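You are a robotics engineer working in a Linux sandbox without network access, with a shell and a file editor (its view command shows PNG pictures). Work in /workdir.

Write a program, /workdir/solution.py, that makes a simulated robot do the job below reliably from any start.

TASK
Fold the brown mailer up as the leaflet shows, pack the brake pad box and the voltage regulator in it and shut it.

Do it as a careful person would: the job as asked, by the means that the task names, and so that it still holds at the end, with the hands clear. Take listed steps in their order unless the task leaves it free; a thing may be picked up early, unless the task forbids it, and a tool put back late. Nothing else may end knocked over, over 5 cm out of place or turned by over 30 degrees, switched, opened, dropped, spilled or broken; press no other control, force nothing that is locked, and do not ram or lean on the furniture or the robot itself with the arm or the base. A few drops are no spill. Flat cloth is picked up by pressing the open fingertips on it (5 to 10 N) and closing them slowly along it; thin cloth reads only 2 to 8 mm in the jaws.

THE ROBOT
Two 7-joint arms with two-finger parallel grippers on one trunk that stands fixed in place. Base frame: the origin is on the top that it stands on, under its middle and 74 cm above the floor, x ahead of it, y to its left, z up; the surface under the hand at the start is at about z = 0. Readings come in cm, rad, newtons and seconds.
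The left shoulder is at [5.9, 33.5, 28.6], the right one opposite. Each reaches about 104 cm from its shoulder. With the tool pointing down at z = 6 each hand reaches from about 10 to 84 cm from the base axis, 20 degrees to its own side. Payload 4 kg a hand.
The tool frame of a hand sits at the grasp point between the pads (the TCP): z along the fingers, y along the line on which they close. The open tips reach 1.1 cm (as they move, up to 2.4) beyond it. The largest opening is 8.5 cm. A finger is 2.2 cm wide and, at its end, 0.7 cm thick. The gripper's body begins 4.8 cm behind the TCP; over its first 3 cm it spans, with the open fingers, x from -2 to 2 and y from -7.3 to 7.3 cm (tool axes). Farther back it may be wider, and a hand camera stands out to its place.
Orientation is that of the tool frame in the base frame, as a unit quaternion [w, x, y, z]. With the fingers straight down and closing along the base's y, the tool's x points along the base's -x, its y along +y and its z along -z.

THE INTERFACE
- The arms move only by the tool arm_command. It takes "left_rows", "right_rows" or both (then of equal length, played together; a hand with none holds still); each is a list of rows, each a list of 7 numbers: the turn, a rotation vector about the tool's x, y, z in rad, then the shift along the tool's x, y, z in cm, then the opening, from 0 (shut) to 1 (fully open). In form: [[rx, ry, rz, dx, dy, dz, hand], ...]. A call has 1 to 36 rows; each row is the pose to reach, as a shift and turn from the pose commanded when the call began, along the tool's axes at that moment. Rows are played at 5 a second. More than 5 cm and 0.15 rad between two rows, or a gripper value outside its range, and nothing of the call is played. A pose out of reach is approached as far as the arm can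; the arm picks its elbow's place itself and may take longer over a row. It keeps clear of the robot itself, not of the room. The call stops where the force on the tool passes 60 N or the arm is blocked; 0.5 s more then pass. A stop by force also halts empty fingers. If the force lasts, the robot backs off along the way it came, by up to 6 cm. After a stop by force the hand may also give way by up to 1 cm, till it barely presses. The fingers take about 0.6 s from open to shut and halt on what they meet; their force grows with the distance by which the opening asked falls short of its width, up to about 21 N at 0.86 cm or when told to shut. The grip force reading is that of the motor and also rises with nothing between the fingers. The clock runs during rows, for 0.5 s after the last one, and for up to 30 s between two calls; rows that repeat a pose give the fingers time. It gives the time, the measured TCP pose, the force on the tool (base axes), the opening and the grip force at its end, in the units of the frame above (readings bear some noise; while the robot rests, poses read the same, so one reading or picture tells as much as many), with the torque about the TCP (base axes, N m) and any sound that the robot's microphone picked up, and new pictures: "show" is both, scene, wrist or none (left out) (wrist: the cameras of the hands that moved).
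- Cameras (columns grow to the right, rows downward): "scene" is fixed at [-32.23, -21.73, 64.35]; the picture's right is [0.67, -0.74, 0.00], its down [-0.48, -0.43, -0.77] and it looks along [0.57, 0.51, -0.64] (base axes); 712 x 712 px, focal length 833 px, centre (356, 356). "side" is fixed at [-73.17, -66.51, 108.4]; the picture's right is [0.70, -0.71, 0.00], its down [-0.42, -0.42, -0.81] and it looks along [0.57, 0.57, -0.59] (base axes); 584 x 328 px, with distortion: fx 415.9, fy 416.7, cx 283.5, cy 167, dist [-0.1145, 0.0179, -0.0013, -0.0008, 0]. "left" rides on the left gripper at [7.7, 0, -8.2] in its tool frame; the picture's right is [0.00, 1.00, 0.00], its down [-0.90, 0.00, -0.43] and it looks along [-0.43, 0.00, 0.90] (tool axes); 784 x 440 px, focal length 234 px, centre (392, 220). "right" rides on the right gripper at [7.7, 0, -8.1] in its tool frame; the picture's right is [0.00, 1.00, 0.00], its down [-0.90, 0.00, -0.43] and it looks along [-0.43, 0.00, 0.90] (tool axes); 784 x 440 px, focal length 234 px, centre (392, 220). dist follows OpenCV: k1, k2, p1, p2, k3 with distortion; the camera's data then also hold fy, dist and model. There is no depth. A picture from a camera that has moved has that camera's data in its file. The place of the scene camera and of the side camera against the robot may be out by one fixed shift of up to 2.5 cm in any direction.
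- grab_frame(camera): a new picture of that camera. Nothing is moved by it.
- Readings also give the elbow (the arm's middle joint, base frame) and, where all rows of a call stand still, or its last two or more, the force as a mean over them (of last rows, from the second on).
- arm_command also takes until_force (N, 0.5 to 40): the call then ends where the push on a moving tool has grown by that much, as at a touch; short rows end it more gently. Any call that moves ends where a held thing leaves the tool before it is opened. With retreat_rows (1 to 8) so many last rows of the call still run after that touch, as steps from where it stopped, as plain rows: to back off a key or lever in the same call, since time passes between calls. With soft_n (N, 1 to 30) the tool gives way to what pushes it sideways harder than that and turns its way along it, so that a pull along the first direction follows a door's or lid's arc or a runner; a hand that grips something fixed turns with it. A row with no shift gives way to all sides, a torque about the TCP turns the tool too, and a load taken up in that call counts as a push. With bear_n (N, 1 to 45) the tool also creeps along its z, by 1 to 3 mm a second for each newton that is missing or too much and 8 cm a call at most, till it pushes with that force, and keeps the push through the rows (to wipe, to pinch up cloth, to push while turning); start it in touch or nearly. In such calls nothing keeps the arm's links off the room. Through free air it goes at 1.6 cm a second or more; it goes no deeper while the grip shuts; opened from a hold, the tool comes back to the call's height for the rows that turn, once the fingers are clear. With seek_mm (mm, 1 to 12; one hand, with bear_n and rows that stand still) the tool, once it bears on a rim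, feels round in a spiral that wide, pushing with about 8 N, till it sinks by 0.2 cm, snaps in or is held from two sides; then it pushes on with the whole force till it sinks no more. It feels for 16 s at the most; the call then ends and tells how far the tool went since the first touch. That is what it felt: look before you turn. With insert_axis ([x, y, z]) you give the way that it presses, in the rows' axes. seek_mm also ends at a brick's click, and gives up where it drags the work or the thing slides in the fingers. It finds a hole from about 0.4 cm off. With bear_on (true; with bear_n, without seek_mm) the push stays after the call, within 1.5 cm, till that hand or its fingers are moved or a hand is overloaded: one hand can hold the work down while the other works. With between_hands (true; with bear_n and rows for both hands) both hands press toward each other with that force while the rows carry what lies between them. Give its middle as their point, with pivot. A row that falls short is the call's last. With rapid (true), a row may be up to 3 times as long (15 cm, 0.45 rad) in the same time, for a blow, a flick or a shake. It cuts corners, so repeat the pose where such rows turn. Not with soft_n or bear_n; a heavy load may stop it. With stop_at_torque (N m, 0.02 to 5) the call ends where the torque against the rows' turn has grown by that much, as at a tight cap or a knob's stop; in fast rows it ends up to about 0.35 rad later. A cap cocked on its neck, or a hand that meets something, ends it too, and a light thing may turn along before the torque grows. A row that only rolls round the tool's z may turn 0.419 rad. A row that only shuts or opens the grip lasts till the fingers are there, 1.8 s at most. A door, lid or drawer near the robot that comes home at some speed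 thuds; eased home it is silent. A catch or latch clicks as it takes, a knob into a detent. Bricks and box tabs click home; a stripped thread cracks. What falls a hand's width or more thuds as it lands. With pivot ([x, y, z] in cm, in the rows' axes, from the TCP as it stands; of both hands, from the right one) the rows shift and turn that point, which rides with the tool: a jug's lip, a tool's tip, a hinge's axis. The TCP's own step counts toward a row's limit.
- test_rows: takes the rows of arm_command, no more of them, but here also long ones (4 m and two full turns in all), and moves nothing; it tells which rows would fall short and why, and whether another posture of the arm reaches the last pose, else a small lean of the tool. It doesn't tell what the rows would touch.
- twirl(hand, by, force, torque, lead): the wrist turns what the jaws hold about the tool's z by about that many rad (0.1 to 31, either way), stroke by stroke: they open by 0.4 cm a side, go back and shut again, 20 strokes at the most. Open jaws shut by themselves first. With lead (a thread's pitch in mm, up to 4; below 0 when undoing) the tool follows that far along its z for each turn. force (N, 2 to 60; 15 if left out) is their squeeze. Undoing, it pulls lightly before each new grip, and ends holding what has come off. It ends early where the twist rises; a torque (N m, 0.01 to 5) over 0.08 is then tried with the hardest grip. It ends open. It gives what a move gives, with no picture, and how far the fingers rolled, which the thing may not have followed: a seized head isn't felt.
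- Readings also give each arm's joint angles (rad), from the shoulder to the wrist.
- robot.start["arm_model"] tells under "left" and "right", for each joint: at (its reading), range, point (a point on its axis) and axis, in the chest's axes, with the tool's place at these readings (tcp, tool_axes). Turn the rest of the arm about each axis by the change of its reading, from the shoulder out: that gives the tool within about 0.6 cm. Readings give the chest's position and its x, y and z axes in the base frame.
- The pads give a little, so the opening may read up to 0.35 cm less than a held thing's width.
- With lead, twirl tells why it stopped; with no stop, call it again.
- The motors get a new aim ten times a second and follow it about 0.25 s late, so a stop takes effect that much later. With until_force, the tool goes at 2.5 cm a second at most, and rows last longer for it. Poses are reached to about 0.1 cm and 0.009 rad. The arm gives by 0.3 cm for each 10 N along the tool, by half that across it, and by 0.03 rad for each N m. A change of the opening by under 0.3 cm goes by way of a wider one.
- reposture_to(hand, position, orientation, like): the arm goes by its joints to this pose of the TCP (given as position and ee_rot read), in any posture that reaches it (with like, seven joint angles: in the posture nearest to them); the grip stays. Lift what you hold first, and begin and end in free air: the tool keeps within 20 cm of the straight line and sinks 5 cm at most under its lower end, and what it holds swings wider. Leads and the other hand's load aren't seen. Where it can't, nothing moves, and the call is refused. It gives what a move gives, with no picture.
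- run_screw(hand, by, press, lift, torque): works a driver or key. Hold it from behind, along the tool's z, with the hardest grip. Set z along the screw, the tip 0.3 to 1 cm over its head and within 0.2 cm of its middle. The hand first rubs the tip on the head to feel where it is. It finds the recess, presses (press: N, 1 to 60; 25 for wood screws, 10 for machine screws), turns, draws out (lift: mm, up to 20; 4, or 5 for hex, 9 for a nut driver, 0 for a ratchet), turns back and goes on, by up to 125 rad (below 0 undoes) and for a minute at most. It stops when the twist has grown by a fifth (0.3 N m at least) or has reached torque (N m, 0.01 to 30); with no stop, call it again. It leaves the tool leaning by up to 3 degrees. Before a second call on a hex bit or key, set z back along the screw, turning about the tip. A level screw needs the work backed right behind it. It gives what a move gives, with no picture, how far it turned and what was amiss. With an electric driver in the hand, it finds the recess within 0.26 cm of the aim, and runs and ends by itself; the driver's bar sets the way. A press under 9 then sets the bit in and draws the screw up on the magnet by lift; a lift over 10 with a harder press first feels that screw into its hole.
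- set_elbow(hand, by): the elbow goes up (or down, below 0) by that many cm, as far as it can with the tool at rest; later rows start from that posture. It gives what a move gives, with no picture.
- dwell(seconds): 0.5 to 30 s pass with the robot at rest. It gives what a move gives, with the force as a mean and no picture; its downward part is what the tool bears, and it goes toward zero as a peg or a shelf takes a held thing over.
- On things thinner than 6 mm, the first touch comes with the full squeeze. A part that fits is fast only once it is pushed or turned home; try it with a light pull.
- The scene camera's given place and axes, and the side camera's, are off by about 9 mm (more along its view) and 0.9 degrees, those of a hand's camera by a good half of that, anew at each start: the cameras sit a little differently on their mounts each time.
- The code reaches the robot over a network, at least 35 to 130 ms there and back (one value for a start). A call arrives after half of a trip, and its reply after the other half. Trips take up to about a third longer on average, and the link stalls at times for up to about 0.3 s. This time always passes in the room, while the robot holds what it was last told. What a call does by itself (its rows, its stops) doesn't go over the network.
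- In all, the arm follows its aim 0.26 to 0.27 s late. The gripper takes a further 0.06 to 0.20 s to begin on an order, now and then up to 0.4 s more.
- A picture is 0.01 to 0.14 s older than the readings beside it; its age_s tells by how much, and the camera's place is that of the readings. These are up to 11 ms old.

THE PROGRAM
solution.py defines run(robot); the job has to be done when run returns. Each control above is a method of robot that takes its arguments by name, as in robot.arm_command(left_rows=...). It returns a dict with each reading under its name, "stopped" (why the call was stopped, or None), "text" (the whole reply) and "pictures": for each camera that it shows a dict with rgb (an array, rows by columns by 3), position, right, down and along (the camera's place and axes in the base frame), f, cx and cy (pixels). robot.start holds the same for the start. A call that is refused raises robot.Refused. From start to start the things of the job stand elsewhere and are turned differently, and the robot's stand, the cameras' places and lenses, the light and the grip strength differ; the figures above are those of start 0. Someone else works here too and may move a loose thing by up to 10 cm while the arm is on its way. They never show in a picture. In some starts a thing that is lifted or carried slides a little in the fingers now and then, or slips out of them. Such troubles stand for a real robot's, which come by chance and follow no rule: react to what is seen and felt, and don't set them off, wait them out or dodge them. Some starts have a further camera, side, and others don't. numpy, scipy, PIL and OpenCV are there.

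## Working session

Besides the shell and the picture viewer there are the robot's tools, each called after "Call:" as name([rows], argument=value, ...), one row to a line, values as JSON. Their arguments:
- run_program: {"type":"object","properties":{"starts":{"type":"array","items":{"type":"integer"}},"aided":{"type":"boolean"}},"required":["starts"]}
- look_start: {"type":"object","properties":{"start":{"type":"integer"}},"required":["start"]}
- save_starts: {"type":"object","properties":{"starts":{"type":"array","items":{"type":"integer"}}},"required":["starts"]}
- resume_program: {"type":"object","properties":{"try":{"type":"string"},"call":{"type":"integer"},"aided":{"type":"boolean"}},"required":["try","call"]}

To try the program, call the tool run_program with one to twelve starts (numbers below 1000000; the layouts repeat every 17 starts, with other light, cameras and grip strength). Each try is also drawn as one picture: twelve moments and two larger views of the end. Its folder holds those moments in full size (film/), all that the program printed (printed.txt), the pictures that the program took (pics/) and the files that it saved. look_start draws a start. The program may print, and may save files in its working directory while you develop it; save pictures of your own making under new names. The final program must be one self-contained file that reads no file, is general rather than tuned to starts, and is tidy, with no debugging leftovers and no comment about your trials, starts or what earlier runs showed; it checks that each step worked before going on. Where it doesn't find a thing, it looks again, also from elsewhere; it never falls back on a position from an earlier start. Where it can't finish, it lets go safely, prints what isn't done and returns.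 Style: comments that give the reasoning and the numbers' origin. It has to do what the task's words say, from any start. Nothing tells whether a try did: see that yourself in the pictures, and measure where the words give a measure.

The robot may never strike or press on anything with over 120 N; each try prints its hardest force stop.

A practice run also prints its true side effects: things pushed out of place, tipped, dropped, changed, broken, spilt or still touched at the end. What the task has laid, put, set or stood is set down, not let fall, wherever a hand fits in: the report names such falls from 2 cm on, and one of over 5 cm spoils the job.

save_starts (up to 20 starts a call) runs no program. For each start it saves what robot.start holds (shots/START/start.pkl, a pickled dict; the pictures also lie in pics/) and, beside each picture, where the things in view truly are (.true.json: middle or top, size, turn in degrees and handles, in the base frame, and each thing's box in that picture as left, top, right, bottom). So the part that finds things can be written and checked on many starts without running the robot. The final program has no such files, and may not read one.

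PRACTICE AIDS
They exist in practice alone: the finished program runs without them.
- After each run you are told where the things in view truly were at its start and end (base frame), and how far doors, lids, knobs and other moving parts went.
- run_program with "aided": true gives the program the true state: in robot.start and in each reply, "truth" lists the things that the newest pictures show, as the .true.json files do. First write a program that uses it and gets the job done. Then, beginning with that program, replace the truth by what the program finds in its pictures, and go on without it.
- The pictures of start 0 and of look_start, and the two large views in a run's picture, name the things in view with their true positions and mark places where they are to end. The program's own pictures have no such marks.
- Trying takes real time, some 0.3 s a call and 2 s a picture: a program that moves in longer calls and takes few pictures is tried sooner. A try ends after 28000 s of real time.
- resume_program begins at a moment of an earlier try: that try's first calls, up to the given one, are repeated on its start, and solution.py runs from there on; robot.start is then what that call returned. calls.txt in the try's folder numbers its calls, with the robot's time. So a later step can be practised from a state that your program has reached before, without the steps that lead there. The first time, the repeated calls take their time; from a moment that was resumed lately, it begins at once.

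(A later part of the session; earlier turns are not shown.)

```bash
cd /workdir/dev && cat core.py paths.py
```

```text
import re
from contextlib import suppress
from functools import partial

import cv2
import numpy as np
from scipy import ndimage
from scipy.spatial.distance import cdist
from scipy.spatial.transform import Rotation as Rot

HANDS = ("left", "right")
OTHER = {"left": "right", "right": "left"}
EX, EY, EZ = np.eye(3)
rad = np.radians


def vec(*v):
    return np.array(v, float)


def unit(v):
    return np.asarray(v, float) / np.linalg.norm(v)


def turn(axis, degrees):
    return Rot.from_rotvec(np.asarray(axis, float) * rad(degrees)).as_matrix()


def rotvec(R):
    return Rot.from_matrix(R).as_rotvec()


def sin(degrees):
    return np.sin(rad(degrees))


def cos(degrees):
    return np.cos(rad(degrees))


def down(camera_side):
    """Tool axes with the fingers straight down and the hand camera on the given side."""
    x = unit(camera_side)
    return np.column_stack([x, np.cross(-EZ, x), -EZ])


OPEN = 8.5
PARK = {"left": vec(34, 48, 24), "right": vec(33, -10, 24)}


def tip_length(gap):
    return np.sqrt(5.715 ** 2 - (gap / 2 - 0.62) ** 2) - 3.29


class Pose:
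    def __init__(self, p, R, gap):
        self.p, self.R, self.gap = np.asarray(p, float), R, gap

    def moved(self, shift=0, gap=None):
        return Pose(self.p + shift, self.R, self.gap if gap is None else gap)

    def distance(self, other):
        return np.linalg.norm(self.p - other.p) + 5 * np.linalg.norm(self.R - other.R)

    def back(self, by):
        """Drawn back along the fingers."""
        return self.moved(-by * self.R[:, 2])


def tip_at(point, R, gap, offset=(0, 0, 0)):
    """Pose that has the point `offset` from the middle between the fingertips at `point`."""
    return Pose(np.asarray(point, float) - offset - R[:, 2] * tip_length(gap), R, gap)


class Place:
    def __init__(self, x, y, yaw):
        self.x, self.y, self.yaw = x, y, yaw
        self.o, self.R = vec(x, y, 0), turn(EZ, yaw)

    def __call__(self, a):
        if isinstance(a, Pose):
            return Pose(self.o + self.R @ a.p, self.R @ a.R, a.gap)
        if isinstance(a, list):
            return [self(b) for b in a]
        return self.o + np.asarray(a, float) @ self.R.T

    def local(self, a):
        if isinstance(a, Pose):
            return Pose(self.R.T @ (a.p - self.o), self.R.T @ a.R, a.gap)
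        return (np.asarray(a, float) - self.o) @ self.R


def between(start, poses, step=4.0, twist=0.14):
    out = []
    for end in poses:
        v = rotvec(start.R.T @ end.R)
        n = int(np.ceil(max(1, np.linalg.norm(end.p - start.p) / step, np.linalg.norm(v) / twist,
                            abs(end.gap - start.gap) / min(2.5, 2 * step))))
        for t in np.arange(1, n + 1) / n:
            out.append(Pose(start.p + t * (end.p - start.p), start.R @ Rot.from_rotvec(t * v).as_matrix(),
                            start.gap + t * (end.gap - start.gap)))
        start = end
    return out


class Arm:
    def __init__(self, model, chest):
        self.at, self.limits = np.array(model["at"]), np.array(model["range"])
        self.points = np.array(model["point"]) + chest
        self.axes = np.array([unit(a) for a in model["axis"]])
        self.tcp = np.array(model["tcp"]) + chest
        self.tool = Rot.from_matrix(np.array(model["tool_axes"]).T).as_matrix()
        self.K = np.array([np.cross(np.eye(3), a) for a in self.axes])

    def forward(self, q):
        """q: (n, 7)"""
        n = len(q)
        R, t = np.tile(np.eye(3), (n, 1, 1)), np.zeros((n, 3))
        points, axes = np.empty((n, 7, 3)), np.empty((n, 7, 3))
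        for j, K in enumerate(self.K):
            points[:, j], axes[:, j] = R @ self.points[j] + t, R @ self.axes[j]
            a = (q[:, j] - self.at[j])[:, None, None]
            R = R @ (np.eye(3) + np.sin(a) * K + (1 - np.cos(a)) * (K @ K))
            t = points[:, j] - R @ self.points[j]
        return R @ self.tcp + t, R @ self.tool, points, axes

    def solve(self, q, p, R, rounds):
        lo, hi = self.limits.T
        for _ in range(rounds):
            at, axes_now, points, axes = self.forward(q)
            miss = np.hstack([(p - at) / 30, rotvec(R @ axes_now.transpose(0, 2, 1))])
            J = np.concatenate([np.cross(axes, at[:, None] - points) / 30, axes], 2).transpose(0, 2, 1)
            inverse = J.transpose(0, 2, 1) @ np.linalg.inv(J @ J.transpose(0, 2, 1) + 1e-4 * np.eye(6))
            wish = 0.3 * (np.maximum(0, lo + 0.4 - q) - np.maximum(0, q - hi + 0.4))
            wish[:, 2] -= 0.05 * q[:, 2]
            dq = (inverse @ (miss[..., None] - J @ wish[..., None]))[..., 0] + wish
            q = np.clip(q + dq / np.maximum(1, np.abs(dq).max(1, keepdims=True) / 0.4), lo, hi)
        return q, np.linalg.norm(miss, axis=1)

    def postures(self, poses, q=None):
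        """Joint paths along the poses, from `q` or several windings of the wrist, with their room to the limits."""
        path = [poses[0]] + between(poses[0], poses[1:], 3.0, 0.15)
        if q is None:
            w = path[0].p - 31 * path[0].R[:, 2] - self.points[1]
            q1 = np.arctan2(w[1], w[0]) * self.axes[0, 2]
            q = [[q1, 0.5, 0, 1.9, a, b, c] for a in (-1.8, 0, 1.8) for b in (-0.7, 0.7) for c in (-2.2, 0, 2.2)]
            q, miss = self.solve(np.array(q), path[0].p, path[0].R, 40)
        track, room = [], np.full(len(q), 1.0)
        for pose in path:
            q, miss = self.solve(q, pose.p, pose.R, 4)
            gap = np.minimum(q - self.limits[:, 0], self.limits[:, 1] - q) * [1, 1, 1, 3, 1, 1, 1]
            room = np.minimum(room, gap.min(1) - 20 * miss)
            track.append(q)
        return np.array(track).transpose(1, 0, 2), room


def chain(a, b, radius, n):
    """Balls (x, y, z, r) along a line."""
    return np.column_stack([np.linspace(a, b, n), np.full(n, radius)])


def hand_balls(pose):
    """The gripper, its cameras and the wrist as balls."""
    half, tip = pose.gap / 2, tip_length(pose.gap)
    knuckle = (5.4 + 0.26 * half, -6 - 0.26 * half)
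    quarter = np.vstack([chain((0.7, half + 0.4, tip - 0.4), (0.7, half + 0.8, tip - 3.4), 0.42, 6),
                         chain((0.7, half + 2.3, tip - 4), (0.7, *knuckle), 0.85, 6),
                         chain((1.2, half + 0.8, tip - 4.8), (1.2, 1.3, -7.5), 0.75, 5),
                         chain((0.7, *knuckle), (0.7, 3.2, -8), 0.85, 3)])
    balls = np.vstack([quarter * [x, y, 1, 1] for x in (1, -1) for y in (1, -1)]
                      + [chain((6, -3, -15.4), (6, 3, -15.4), 2.0, 4), chain((-4, 0, -8.8), (-4, 0, -11.2), 1.6, 3),
                         chain((4, 0, -11.5), (8.6, 0, -9.4), 1.9, 3), chain((0, 0, -11), (0, 0, -27), 3.9, 8)])
    return np.column_stack([balls[:, :3] @ pose.R.T + pose.p, balls[:, 3]])


# The robot's fixed parts: the arms' two feet, and the mast with its foot and bracket.
TRUNK = np.vstack([chain((6, 33.3, 2), (6, 33.3, 29), 4.7, 12), chain((6, -33.3, 2), (6, -33.3, 29), 4.7, 12),
                   chain((0, 0, 3), (0, 0, 9), 5.5, 3), chain((-8, 0, 14), (3.5, 0, 14), 3.5, 6),
                   chain((-3, 0, 16), (-17, 0, 75), 2.6, 40)])


class Trouble(Exception):
    """A step did not go as planned."""


class Robot:
    """Moves the hands along poses in the base frame; `aim` is the pose that each hand was last told."""

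    def __init__(self, robot):
        self.io, self.now = robot, robot.start
        self.arm = {h: Arm(robot.start["arm_model"][h], robot.start["chest position"]) for h in HANDS}
        self.aim = {h: self.pose(h) for h in HANDS}
        self.clicks = 0

    def pose(self, hand):
        w, x, y, z = self.now[hand + "_ee_rot"]
        return Pose(self.now[hand + "_position"], Rot.from_quat([x, y, z, w]).as_matrix(),
                    float(np.clip(self.now[hand + "_gripper_width"], 0, OPEN)))

    def joints(self, hand):
        return np.array(self.now[hand + "_joint angles"])

    def force(self, hand):
        return np.array(self.now.get(hand + "_mean force", self.now[hand + "_ft_force"]))

    def balls(self, hand):
        """The whole arm as it stands."""
        joints = self.arm[hand].forward(self.joints(hand)[None])[2][0]
        return np.vstack([hand_balls(self.pose(hand)), chain(joints[1], joints[3], 6, 14),
                          chain(joints[3], joints[5], 5, 12)])

    def rows(self, hand, path):
        a = self.aim[hand]
        return [[*map(float, rotvec(a.R.T @ b.R)), *map(float, a.R.T @ (b.p - a.p)),
                 float(np.clip(b.gap / OPEN, 0, 1))] for b in path]

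    def play(self, paths, **options):
        """One call. Gives the number of rows that were begun."""
        self.now = self.io.arm_command(**{h + "_rows": self.rows(h, p) for h, p in paths.items()}, **options)
        self.clicks += "click" in str(self.now.get("heard"))
        stopped = self.now["stopped"]
        row = re.search(r"row (\d+)", stopped or "")
        for hand, path in paths.items():
            begun = min(len(path), int(row.group(1))) if row else len(path)
            got, last = self.pose(hand), path[begun - 1]
            if stopped and "now the measured" in stopped:
                last = got.moved(gap=last.gap)
            elif stopped:
                passed = between(self.aim[hand], path[:begun], 0.03)
                last = min(passed, key=got.distance)
                if np.linalg.norm(last.p - got.p) > 0.3:
                    last = got.moved(gap=last.gap)
            elif "bear_n" in options:
                last = got.moved(gap=last.gap)
            elif np.linalg.norm(last.p - got.p) > 0.25 and np.linalg.norm(self.force(hand)) < 2:
                last = Pose(got.p, last.R, last.gap)
            self.aim[hand] = last
        return begun

    def move_both(self, goals, step=4.0, twist=0.14, holding=False, **options):
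        """Each hand goes through its poses. False if a touch that was asked for ended the move."""
        paths = {h: between(self.aim[h], g, step, twist) for h, g in goals.items()}
        while True:
            n = min(36, max(map(len, paths.values())))
            begun = self.play({h: (p + p[-1:] * n)[:n] for h, p in paths.items()}, **options)
            stopped = self.now["stopped"] or ""
            if "as was asked" in stopped:
                return False
            # Card that slides between the pads as it folds also reads as a lost hold; that is no trouble.
            if stopped and (holding or "left the tool" not in stopped):
                raise Trouble(stopped)
            for hand, path in paths.items():
                if "out of reach" in self.now["text"] and self.pose(hand).distance(path[:begun][-1]) > 1.5:
                    self.aim[hand] = self.pose(hand).moved(gap=self.aim[hand].gap)
                    raise Trouble(f"the {hand} arm does not reach its pose")
            paths = {h: between(self.aim[h], p[begun:]) for h, p in paths.items() if p[begun:]}
            if not paths:
                return True

    def move(self, hand, poses, step=4.0, twist=0.14, **options):
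        return self.move_both({hand: poses if isinstance(poses, list) else [poses]}, step, twist, **options)

    def shift(self, hand, by, step=4.0, gap=None, **options):
        return self.move(hand, self.aim[hand].moved(by, gap), step, **options)

    def lift(self, hand, by):
        """Rise from a press. The robot's aim lay below the reading by an unknown amount, so it is read anew."""
        self.shift(hand, by * EZ, 1.0)
        self.aim[hand] = Pose(self.pose(hand).p, self.aim[hand].R, self.aim[hand].gap)

    def parked(self, hand, a):
        """Poses at the hand's resting place that follow well on `a`: swung round the shoulder, upright or not."""
        was, then = (p - self.arm[hand].points[1] for p in (a.p - 31 * a.R[:, 2], PARK[hand]))
        swing = turn(EZ, np.degrees(np.arctan2(then[1], then[0]) - np.arctan2(was[1], was[0])))
        upright = Rot.align_vectors([-EZ], [a.R[:, 2]])[0].as_matrix() @ a.R
        return [Pose(PARK[hand], R, a.gap) for R in (swing @ upright, a.R, swing @ a.R)]

    def park(self, hand, gap=None, **options):
        a = self.aim[hand]
        if np.linalg.norm(a.p - PARK[hand]) < 1 and gap in (None, a.gap):
            return
        up = a.moved(EZ * max(0, PARK[hand][2] - a.p[2]))
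        home = max(self.parked(hand, a),
                   key=lambda p: min(0.03, self.arm[hand].postures([a, up, p], self.joints(hand)[None])[1][0]))
        self.move(hand, [up, home.moved(gap=gap)], **options)

    def ways(self, hand, poses):
        """Ways from the resting place through the poses, the best first: (room to the limits, home, joints there)."""
        found = []
        for home in self.parked(hand, poses[0]):
            track, room = self.arm[hand].postures([home] + poses)
            cost = (-np.minimum(room, 0.35) + 0.01 * np.abs(track[:, 0] - self.joints(hand)).sum(1)
                    + 0.01 * np.abs(np.diff(track, axis=1)).sum((1, 2)) + 0.1 * np.abs(track[:, :, 2]).max(1))
            best = np.argmin(cost)
            found.append((cost[best], room[best], home, track[best, 0]))
        return [way[1:] for way in sorted(found, key=lambda way: way[0])]

    def travel(self, hand, poses):
        """Go through free air to the first of the poses, in a posture that reaches them all."""
        first = poses[0]
        over = first.moved(EZ * max(0, PARK[hand][2] - first.p[2]))
        self.park(hand, first.gap)
        for _, home, joints in self.ways(hand, [over] + poses):
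            x, y, z, w = Rot.from_matrix(home.R).as_quat()
            try:
                self.now = self.io.reposture_to(hand=hand, position=home.p.tolist(), orientation=[w, x, y, z],
                                                like=joints.tolist())
            except self.io.Refused:
                continue
            self.aim[hand] = self.pose(hand).moved(gap=home.gap) if self.now["stopped"] else home
            break
        self.move(hand, [over, first])


# ---------------------------------------------------------------------------------------------------------------
# Paths of the hands, in the mailer's frame.

def way(angle):
    """The direction `angle` degrees up from the mailer's x."""
    return vec(cos(angle), 0, sin(angle))


class Crease:
    """Poses of a gripper at a flap; the crease runs through `hinge`, the flat flap lies toward `out`."""

    def __init__(self, hinge, out, camera, sense=1):
        self.hinge, self.out, self.sense = np.asarray(hinge, float), out, sense
        self.axis = np.cross(out, EZ)
        self.R = down(camera)

    def way(self, angle):
        return cos(angle) * self.out + sin(angle) * EZ

    def tool(self, slope):
        return turn(self.axis, slope - 90) @ self.R

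    def push(self, angle, r, gap=5.0, slope=84, depth=0.0, roll=0, yaw=0):
        """The outer pad, or the side of the shut fingers, on the flap's edge, the tip `depth` beyond it."""
        point = self.hinge + r * self.way(angle) + MID * self.way(angle - 90) - depth * self.way(max(angle, slope))
        Q = turn(self.axis, slope - 90) @ turn(EZ, self.sense * yaw) @ turn(self.out, self.sense * roll)
        aside = -self.sense * (1.1 if gap else 0.7) * self.axis
        return tip_at(point + aside, Q @ self.R, gap, Q @ ((gap / 2 or -1.1) * self.out + aside))

    def poke(self, angle, r, slope):
        """Shut tips on the flap's outer face, touching it with the corner that is nearer to it."""
        clear = MID + 1.1 * abs(cos(angle - slope))
        return tip_at(self.hinge + r * self.way(angle) + clear * self.way(angle - 90), self.tool(slope), 0)

    def pinch(self, slope, r, shift=0):
        return tip_at(self.hinge + shift + r * self.way(slope), self.tool(slope), 0)


def leaning_hold(x, lean=33):
    return tip_at([x, 0, CARD + 1.1 * sin(lean)], turn(EY, -lean) @ down(-EX), OPEN)


SQUEEZE = [(3.0, 3.0, 0.4), (2.6, -1.5, 0.4), (2.6, -1.5, -0.8), (2.4, -0.5, -2), (2.0, -0.3, -3.3), (1.0, -0.2, -3.5)]


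def ear_path(side, end, slope, rest):
    out, inward = side * EY, -end * EX
    R = turn(side * EX, slope - 90) @ down(-out)
    hinge = vec(end * (HALF_X + MID), side * EAR_Y, 1.8)
    thick = 1.1 * sin(slope)

    def from_side(a, y, roll=0):
        return tip_at(hinge + a * inward + y * out, turn(R[:, 2], side * end * roll) @ R, 0)

    def from_above(angle):
        point = hinge + turn(EZ, side * end * angle) @ (3.9 * out - thick * inward)
        return tip_at(point, turn(EZ, side * end * (max(angle, -25) - 90)) @ R, 0)

    def jaws(a, b, y):
        return tip_at(hinge + (a + b) / 2 * inward + (y + thick) * out + thick * EZ * np.clip(-y, 0, 1), R, a - b)

    if slope < 45:
        first = from_side(4.67 * sin(rest) - 2.1, 2.6, 45)
        sweep = [first.back(4), first] + [from_side(*a) for a in ((-1.2, 3.5, 20), (0.6, 3.6), (2, 3), (3, 2))]
    else:
        first = from_above(rest - 20)
        sweep = [first.moved(6 * EZ), first] + [from_above(a) for a in range(-20, 81, 20)]
    squeeze = [jaws(*a) for a in SQUEEZE + 4 * [(0.4, 0.4, -3.5)]]
    leave = [jaws(*a) for a in 4 * [(1.1, -0.3, -3.5)] + [(4.5, 0.1, -3.0), (4.5, 0.1, -0.5), (4.5, 0, 2)]]
    return sweep, squeeze, leave + [leave[-1].back(6)]


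def rising_path(c, side):
    path = []
    for angle, depth, spin in ((15, 1.4, 0), (35, 1.6, 0), (50, 1.6, 0), (60, 1.6, 0), (70, 1.8, 30), (80, 1.8, 60),
                               (90, 1.8, 90)):
        a = c.push(angle, SIDE_FLAP - 0.1, 0, 50, depth)
        path.append(Pose(a.p - spin / 90 * 1.5 * EX, turn(a.R[:, 2], side * spin) @ a.R, 0))
    return path


def astride(side, inner, outer, shut=False):
    a, b = (vec(1, side * y, z) for y, z in (inner, outer))
    tilt = np.degrees(np.arctan2(inner[1] - outer[1], outer[0] - inner[0]))
    R = turn(EY, 4 * (side > 0)) @ turn(side * EX, -tilt) @ down(-EX)
    return tip_at(a, R, 0) if shut else tip_at((a + b) / 2, R, np.linalg.norm(a - b))


ROLL = [((7.7, 10.3), (11.9, 6.8)), ((6.1, 9.4), (10.3, 5.9)), ((5.1, 8), (9.3, 5)), ((4.8, 6.8), (9.1, 4.8)),
        ((5, 4.9), (9.05, 3.8)), ((5.4, 3), (9.1, 2.3)), ((6, 1.7), (9.1, 1.3)), ((6.8, 1.3), (9.1, 1.2))]


def lid_point(lid, u, back=88):
    return vec(HALF_X, 0, MID) + WALL * way(back) + u * way(lid)


def tuck_grip(side, lid, tuck, back=88, gap=0):
    along = way(lid + tuck)
    R = np.column_stack([along, np.cross(-side * EY, along), -side * EY])
    return tip_at(lid_point(lid, LID, back) + 4.0 * along + side * 4.4 * EY, R, 0).moved(gap=gap)


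def wing_path(side, lid):
    out, up = side * EY, way(lid)
    R = np.column_stack([up, np.cross(-out, up), -out])

    def jaws(a, b, y):
        return tip_at(lid_point(lid, 5.8) + (a + b) / 2 * way(lid + 90) + (WING_Y + y) * out, R, a - b)

    sweep = [jaws(a, a, y) for a, y in ((-1.8, 8), (-1.8, 4.2), (0.6, 4.1), (2, 3.5), (3, 2.2))]
    squeeze = [jaws(*a) for a in SQUEEZE + 4 * [(0.3, 0.3, -3.5)]]
    leave = [jaws(*a) for a in 4 * [(1.1, -0.3, -3.5)] + [(4.5, -0.4, -3.0), (5.6, -0.4, -0.5), (5.6, -0.4, 3)]]
    return sweep, squeeze, leave


def fork(lid, a, angle, gap, clear=0.0):
    """The rear fingertip on the lid, `a` from the tuck's crease; the front one `angle` below the lid's plane."""
    rear = lid_point(lid, LID - a, 91) + (MID + clear) * way(lid - 90)
    return tip_at(rear + gap / 2 * way(lid + angle), turn(EY, 180 - lid - angle) @ down(-EY), gap)


def prop(x, y, z):
    return tip_at([HALF_X + MID + 1.1 + x, y, z], turn(EZ, -12) @ turn(EX, -50) @ down(-EX), 0)


def item_grip(gap, flip=0, lean=0):
    """In an item's frame."""
    R = turn(EZ, flip) @ turn(EY, lean) @ down(-EX)
    return tip_at([0, 0, 0.6 + 0.5 * abs(sin(lean))], R, 4.5).moved(gap=gap)
```

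```bash
cd /workdir/dev && cat sight.py
```

```text
# ---------------------------------------------------------------------------------------------------------------
# The mailer. Its own frame has the origin under the middle of its floor, x toward the lid and y to the left.
# All sizes are measured on the flat blank, in cm.

CARD = 0.3
MID = CARD / 2
HALF_X, HALF_Y = 5.15, 8.82
WALL, LID, TUCK = 6.3, 9.96, 5.65
EAR_Y, WING_Y = 8.48, 7.7
SIDE_FLAP = 12.98
SIDE = {"left": 1, "right": -1}
ITEM_HEIGHT = 1.8
PITCH = 0.125


def cut_pattern():
    """The panels as (name, parent, outline). The crease to the parent runs from the last corner to the first."""
    def whole(half):
        return [(x, -y) for x, y in half] + half[::-1]

    def across(half):
        return half + [(-x, y) for x, y in half[::-1]]

    top, rim = HALF_X + WALL, HALF_X + WALL + LID
    ear = [(11.2, EAR_Y), (11.1, 10.7), (9.65, 13.18), (5.45, 13.18), (5.45, EAR_Y)]
    wing = [(20.75, WING_Y), (18.85, 13.04), (16, 13.04), (14.2, 11.8), (12.7, 10.25), (12, 8.9), (11.75, WING_Y)]
    panels = [("floor", None, whole([(-HALF_X, HALF_Y), (HALF_X, HALF_Y)])),
              ("front wall", "floor", whole([(-HALF_X, EAR_Y), (-top, EAR_Y), (-top, 1.1), (-10.5, 0.5)])),
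              ("back wall", "floor", whole([(HALF_X, EAR_Y), (top, EAR_Y)])),
              ("lid", "back wall", whole([(top, WING_Y), (rim, WING_Y)])),
              ("tuck", "lid", whole([(rim, 7.2), (25.35, 7.2), (26.45, 6.6), (rim + TUCK, 5.45)]))]
    for name, side in SIDE.items():
        for part, parent, outline in (("front ear", "front wall", [(-x, y) for x, y in ear]),
                                      ("back ear", "back wall", ear),
                                      ("outer wall", "floor", across([(5.3, HALF_Y), (5.3, 15.12)])),
                                      ("wall top", name + " outer wall", across([(4.85, 15.12), (4.85, 15.8)])),
                                      ("inner wall", name + " wall top", across([(4.85, 15.8), (4.55, 21.8)])),
                                      ("wing", "lid", wing)):
            panels.append((f"{name} {part}", parent, [(x, side * y) for x, y in outline]))
    return panels


class Panel:
    """One rigid piece of the blank, with points along its outline and the outward direction at each."""

    def __init__(self, parent, outline, all_outlines):
        self.parent = parent
        self.corners = np.array([(x, y, MID) for x, y in outline])
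        middle = self.corners.mean(0)
        ends = np.roll(self.corners, -1, 0)
        winding = np.sign(np.cross(self.corners - middle, ends - middle)[:, 2].sum())
        self.axis = winding * unit(self.corners[0] - self.corners[-1])
        samples = [(a + t * (b - a), winding * np.cross(unit(b - a), EZ)) for a, b in zip(self.corners, ends)
                   for t in np.linspace(0, 1, int(np.linalg.norm(b - a) / 0.6) + 2)[1:-1]]
        self.rim, self.outward = map(np.array, zip(*samples))
        self.crease = np.array([any(cv2.pointPolygonTest(np.float32(o), (x, y), False) > 0 for o in all_outlines)
                                for x, y, _ in self.rim + 0.02 * self.outward])
        self.within = (self.rim + 0.3 * (middle - self.rim))[::4]


PANELS = {name: Panel(parent, outline, [p[2] for p in cut_pattern()]) for name, parent, outline in cut_pattern()}
CREASES = list(PANELS)[1:]


def panel_frames(state):
    """Where each panel is, as (turn, shift) from the flat blank. `state` has x, y, yaw and an angle per crease."""
    frames = {"floor": (turn(EZ, state["yaw"]), vec(state["x"], state["y"], 0))}
    for name, panel in PANELS.items():
        if panel.parent:
            R, t = frames[panel.parent]
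            turned = R @ turn(panel.axis, state[name])
            frames[name] = turned, t + (R - turned) @ panel.corners[0]
    return frames


# ---------------------------------------------------------------------------------------------------------------
# Seeing.

def ramp(a, low, high):
    return np.clip((a - low) / (high - low), 0, 1)


def sample(image, pixels):
    """The image at pixels (..., 2), zero outside it."""
    return ndimage.map_coordinates(image, [pixels[..., 1], pixels[..., 0]], order=1)


class Camera:
    """What is learnt about a camera: how it is off its stated place (shift, turn), and the table's colour in it."""

    def __init__(self, shift, twist):
        self.doubt = np.repeat([shift, twist], 3)
        self.error = np.zeros(6)
        self.table = None


class View:
    """One picture, with the colours taken relative to the grey table so that the camera's cast drops out."""

    def __init__(self, picture, camera, balls):
        self.camera, self.f = camera, picture["f"]
        self.centre = vec(picture["cx"], picture["cy"]) - 0.5
        self.eye = np.array(picture["position"], float)
        self.axes = np.array([picture[k] for k in ("right", "down", "along")], float)
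        rgb = np.asarray(picture["rgb"], np.float32) + 4
        self.open = np.ones(rgb.shape[:2], np.float32)
        self.hide(balls)
        if camera.table is None:
            camera.table = self.table_colour(rgb)
        r, g, b = np.moveaxis(rgb / camera.table, 2, 0)
        self.light, self.tint = g, r - b
        r, g, b = (np.log(cv2.GaussianBlur(c, (0, 0), 0.8)) for c in (r, g, b))
        # As logarithms, kraft card has red over blue near 0.65 and red over green near 0.3; red print has over 1.
        self.red = ramp(r - g, 0.55, 0.8) * self.open
        self.card = ramp(r - b, 0.25, 0.45) * (1 - self.red) * ramp(self.light, 0.12, 0.2)
        self.grey = 1 - ramp(np.maximum(abs(r - b), abs(r - g)), 0.25, 0.4)

    def table_colour(self, rgb):
        """The table is the least warm of the large surfaces before the robot."""
        pixels = self.project(grid((-5, 40), (-25, 70), 0.5, 0))
        shown = sample(self.open, pixels) > 0.99
        colours = np.column_stack([sample(cv2.blur(rgb[..., k], (3, 3)), pixels)[shown] for k in range(3)])
        colours = colours[colours[:, 1] > 0.5 * np.median(colours[:, 1])]
        warmth = np.log(colours[:, 0] / colours[:, 2])
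        return np.median(colours[abs(warmth - np.percentile(warmth, 20)) < 0.08], 0)

    def hide(self, balls):
        """Blank out the robot."""
        for ball in balls:
            ray = ball[:3] - self.eye
            if ray @ self.axes[2] > ball[3]:
                u = unit(np.cross(ray, self.axes[1]))
                ring = [cos(a) * u + sin(a) * np.cross(unit(ray), u) for a in range(0, 360, 45)]
                outline = self.project(ball[:3] + (1.1 * ball[3] + 0.4) * np.array(ring))
                cv2.fillConvexPoly(self.open, np.int32(outline), 0)

    def project(self, points):
        error = self.camera.error
        local = ((points - self.eye) @ self.axes.T - error[:3]) @ Rot.from_rotvec(error[3:]).as_matrix()
        return self.centre + self.f * local[..., :2] / np.maximum(local[..., 2:], 0.5)

    def relative(self, hand, local):
        """Put the view into the frame in which the hand, now at the pose `hand`, has the pose `local`."""
        R = local.R @ hand.R.T
        self.eye, self.axes = local.p + R @ (self.eye - hand.p), self.axes @ R.T
        return self

    def plan(self, image, points):
        """The image as it lies on the given points, zero where the robot hides them."""
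        return sample(image * self.open, self.project(points))

    def cover(self, frames):
        """The pixels that the mailer would fill."""
        mask = np.zeros(self.open.shape, np.float32)
        for name, (R, t) in frames.items():
            cv2.fillPoly(mask, [np.int32(8 * self.project(PANELS[name].corners @ R.T + t))], 1, shift=3)
        return mask

    def outline(self, frames):
        """Points of the mailer's silhouette: {panel: flat points}, and their pixels and normals in the picture."""
        mask, flat, pixels, normals = self.cover(frames), {}, [], []
        for name, (R, t) in frames.items():
            panel = PANELS[name]
            ray = R.T @ (self.eye - t) - panel.rim
            along = np.cross(EZ, panel.outward)
            aside = np.cross(along, ray) * np.sign(ray[:, 2:])
            aside /= np.linalg.norm(aside, axis=1, keepdims=True) + 1e-9
            # A cut edge is dark, so the brown ends with the face that looks at the camera; a crease is round.
            points = panel.rim + MID * np.where(panel.crease[:, None], aside, np.sign(ray[:, 2:]) * EZ)
            here, ahead, out = (self.project(p @ R.T + t) for p in (points, points + 0.2 * along, points + 0.2 * aside))
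            normal = (ahead - here) @ [[0, 1], [-1, 0]]
            normal *= (np.sign(((out - here) * normal).sum(1)) / (np.linalg.norm(normal, axis=1) + 1e-9))[:, None]
            shown = np.all([sample(mask, out + k * normal) < 0.5 for k in (1, 3, 5)]
                           + [sample(self.open, here + k * normal) > 0.99 for k in (-4, 4)], 0)
            flat[name] = points[shown]
            pixels.append(here[shown])
            normals.append(normal[shown])
        return flat, np.vstack(pixels), np.vstack(normals)

    def card_edge(self, pixels, normals, reach):
        """How far along each normal the card ends, within `reach` pixels; NaN where it doesn't."""
        offsets = np.arange(-reach - 3, reach + 3.1, 0.5)
        line = pixels[:, None] + offsets[:, None] * normals[:, None]
        step = ndimage.correlate1d(sample(self.card, line), np.r_[np.ones(6), 0, -np.ones(6)] / 6, 1, mode="nearest")
        step *= ndimage.minimum_filter1d(sample(self.open, line), 13, 1) > 0.99
        best = np.argmax((step - 0.3 * abs(offsets) / reach)[:, 6:-6], 1) + 6
        near = abs(offsets - offsets[best, None]) <= 2
        fall = np.maximum(0, -np.gradient(sample(self.tint, line), axis=1)) ** 2 * near + 1e-12 * near
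        return np.where(step[np.arange(len(best)), best] > 0.5, fall @ offsets / fall.sum(1), np.nan)


def grid(xs, ys, pitch, z):
    x, y = np.meshgrid(np.arange(*xs, pitch), np.arange(*ys, pitch), indexing="ij")
    return np.dstack([x, y, np.full(x.shape, z)])


def search_place(views, state, reach, swing):
    """The state moved to where, within `reach` cm and `swing` degrees, it is brown inside and not around."""
    frames, pitch = panel_frames(state), max(reach / 18, 0.6)
    origin = vec(state["x"], state["y"], 0)
    shifts = grid((-reach, reach), (-reach, reach), pitch, 0).reshape(-1, 1, 3)
    yaws = np.arange(-swing, swing + 1, 4 * pitch)
    inner = np.vstack([PANELS[n].within @ R.T + t for n, (R, t) in frames.items()])
    ring = np.vstack([(PANELS[n].rim + 1.5 * PANELS[n].outward)[::3] @ R.T + t for n, (R, t) in frames.items()])
    score = np.zeros((len(yaws), len(shifts)))
    for view in views:
        vote = (2 * view.card - 1) * view.open
        outer = ring[sample(view.cover(frames), view.project(ring)) < 0.5]
        for k, yaw in enumerate(yaws):
            for points, sign in ((inner, 1), (outer, -1)):
                score[k] += sign * sample(vote, view.project((points - origin) @ turn(EZ, yaw).T + origin + shifts)).mean(1)
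    k, j = np.unravel_index(score.argmax(), score.shape)
    return dict(state, x=origin[0] + shifts[j, 0, 0], y=origin[1] + shifts[j, 0, 1], yaw=state["yaw"] + yaws[k])


def search_angles(views, state, ranges):
    """Set each crease in `ranges` to the angle that covers the most card and the least else; ties keep the old."""
    def score(name, angle):
        frames = panel_frames({**state, name: angle})
        area = sum((view.cover(frames) * vote).sum() for view, vote in zip(views, votes))
        return area / len(views) - 0.02 * abs(angle - expected[name])

    expected, middle = state, vec(state["x"], state["y"], 3)
    votes = [(2 * v.card - 1) * v.open * (np.linalg.norm(v.eye - middle) / v.f) ** 2 for v in views]
    for name in 2 * list(ranges):
        angles = [state[name], *np.arange(*ranges[name], 6.0)]
        state = {**state, name: max(angles, key=lambda angle: score(name, angle))}
    return state


def fit_outline(views, state, doubt, cameras=()):
    """Fit the entries named in `doubt`, and the cameras' errors, to the card's edges by robust least squares.

    Gives the new state and the share of the visible outline that was found where that state has it."""
    def unpack(numbers):
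        for k, camera in enumerate(cameras):
            camera.error = numbers[len(doubt) + 6 * k:][:6]
        return {**state, **dict(zip(doubt, numbers))}

    def positions(numbers):
        frames = panel_frames(unpack(numbers))
        return np.concatenate([(v.project(np.vstack([flat[n] @ R.T + t for n, (R, t) in frames.items()])) * normals).sum(1)
                               for v, (flat, _, normals) in zip(views, outlines)])

    numbers = prior = np.concatenate([[state[k] for k in doubt]] + [c.error for c in cameras])
    scale = np.concatenate([list(doubt.values())] + [c.doubt for c in cameras])
    for reach in (20, 14, 9, 6, 4, 3, 3):
        outlines = [view.outline(panel_frames(unpack(numbers))) for view in views]
        miss = np.concatenate([v.card_edge(pixels, normals, reach) for v, (_, pixels, normals) in zip(views, outlines)])
        found, miss = ~np.isnan(miss), np.nan_to_num(miss)
        now = positions(numbers)
        J = np.column_stack([(positions(numbers + 1e-3 * d) - now) * 1e3 for d in np.diag(scale)])
        change = np.zeros(len(numbers))
        for spread in reach * vec(0.5, 0.3, 0.2):
            # Neighbouring points share their errors, so each counts for a quarter.
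            weight = 0.25 * found / (spread ** 2 + (miss - J @ change) ** 2)
            change = np.linalg.solve(J.T * weight @ J + np.eye(len(numbers)), J.T @ (weight * miss) + (prior - numbers) / scale)
        numbers = numbers + change * scale
    return unpack(numbers), (found & (abs(miss) < 2)).sum() / max(len(miss), 40)


def rectangle(start, end, half_width, yaw):
    """A turned rectangle as an averaging kernel, and each cell's distance from its long axis."""
    cells = grid((-6.5, 6.51), (-6.5, 6.51), PITCH, 0)
    u, v, _ = np.moveaxis(cells @ turn(EZ, yaw), 2, 0)
    inside = ramp(np.min([u - start, end - u, half_width - abs(v)], 0), -PITCH / 2, PITCH / 2)
    return inside / inside.sum(), v


def mean_under(image, kernel):
    return cv2.filter2D(image, -1, np.float32(kernel), borderType=cv2.BORDER_CONSTANT)


def brake_box_match(view, points):
    """Its top is half red and half white, and neither lies around it."""
    red = view.plan(view.red, points)
    printed = np.maximum(red, view.plan(ramp(view.light, 1.2, 1.45) * (1 - view.card), points))

    def match(yaw):
        top, wider = rectangle(-4.25, 4.25, 2.4, yaw)[0], rectangle(-5.25, 5.25, 3.4, yaw)[0]
        return mean_under(printed, 2.3 * (top - wider)) * ramp(mean_under(red, top), 0.1, 0.22)
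    return match


def regulator_match(view, points):
    """Its six fins are bright stripes 0.8 cm apart, and its black connector sticks out at one end."""
    shade = np.log(sample(view.light, view.project(points)) + 0.15)
    stripes = np.clip((shade - cv2.GaussianBlur(shade, (0, 0), 0.4 / PITCH)) / 0.12, -1, 1)
    stripes *= view.plan(1 - view.red, points)
    dark = view.plan((1 - ramp(view.light, 0.4, 0.8)) * (1 - view.red), points)
    bright = view.plan(ramp(view.light, 1.05, 1.25), points)

    def match(yaw):
        body, across = rectangle(-3.4, 2.1, 2.4, yaw)
        fins = np.hypot(*(mean_under(stripes, 1.6 * body * wave(across / 0.8 * 360)) for wave in (sin, cos)))
        # Where the metal glints, the grooves shine too and the body is one bright patch.
        glint = mean_under(bright, 2 * (rectangle(-3.4, 2.1, 2.2, yaw)[0] - rectangle(-4.4, 3.1, 3.2, yaw)[0]))
        connector = mean_under(dark, rectangle(2.1, 3.4, 1, yaw)[0])
        return 0.7 * fins + connector * (0.3 * fins + 0.4 * np.maximum(glint, 0))
    return match


def find_item(views, matcher, around, reach):
    """The best match of an item's top within `reach` of a point: (score, Place)."""
    def best(view, around, reach, yaws):
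        points = grid(*((c - reach - 6, c + reach + 6) for c in around[:2]), PITCH, ITEM_HEIGHT)
        match = matcher(view, points)
        score, cell, yaw = max((score.max(), score.argmax(), yaw) for yaw in yaws for score in [match(yaw)])
        return score, Place(*points.reshape(-1, 3)[cell, :2], yaw), view

    _, place, view = max((best(v, around, reach, range(0, 360, 10)) for v in views), key=lambda found: found[0])
    return best(view, place.o, 1, place.yaw + np.arange(-7, 8))[:2]


def bare_table(views, points):
    """How far each point looks like the bare table, in the views that are nearest to it; 0 where none shows it."""
    weights = [v.plan(v.open, points) * (30 / np.linalg.norm(points - v.eye, axis=-1)) ** 8 for v in views]
    bare = [sample(v.grey * ramp(v.light, 0.3, 0.45) * (1 - ramp(v.light, 1.35, 1.55)), v.project(points))
            for v in views]
    return np.sum(np.multiply(weights, bare), 0) / (np.sum(weights, 0) + 1e-6)


def find_leaflet(views, y):
    """The middle of the leaflet's foot, where the table turns white for 42 cm, with x pointing into it."""
    def best(yaw):
        points = Place(42, y, yaw)(grid((-14, 14), (-40, 40), 0.2, 0))
        white = np.max([v.plan(ramp(v.light, 1.15, 1.45) * v.grey, points) for v in views], 0)
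        rise = mean_under(white, np.outer(np.r_[np.full(12, -1 / 6), np.full(3, 1 / 3), np.zeros(10)], np.ones(210) / 210))
        return rise.max(), Place(*points.reshape(-1, 3)[rise.argmax(), :2], yaw)

    return max(map(best, range(-14, 15)), key=lambda found: found[0])
```

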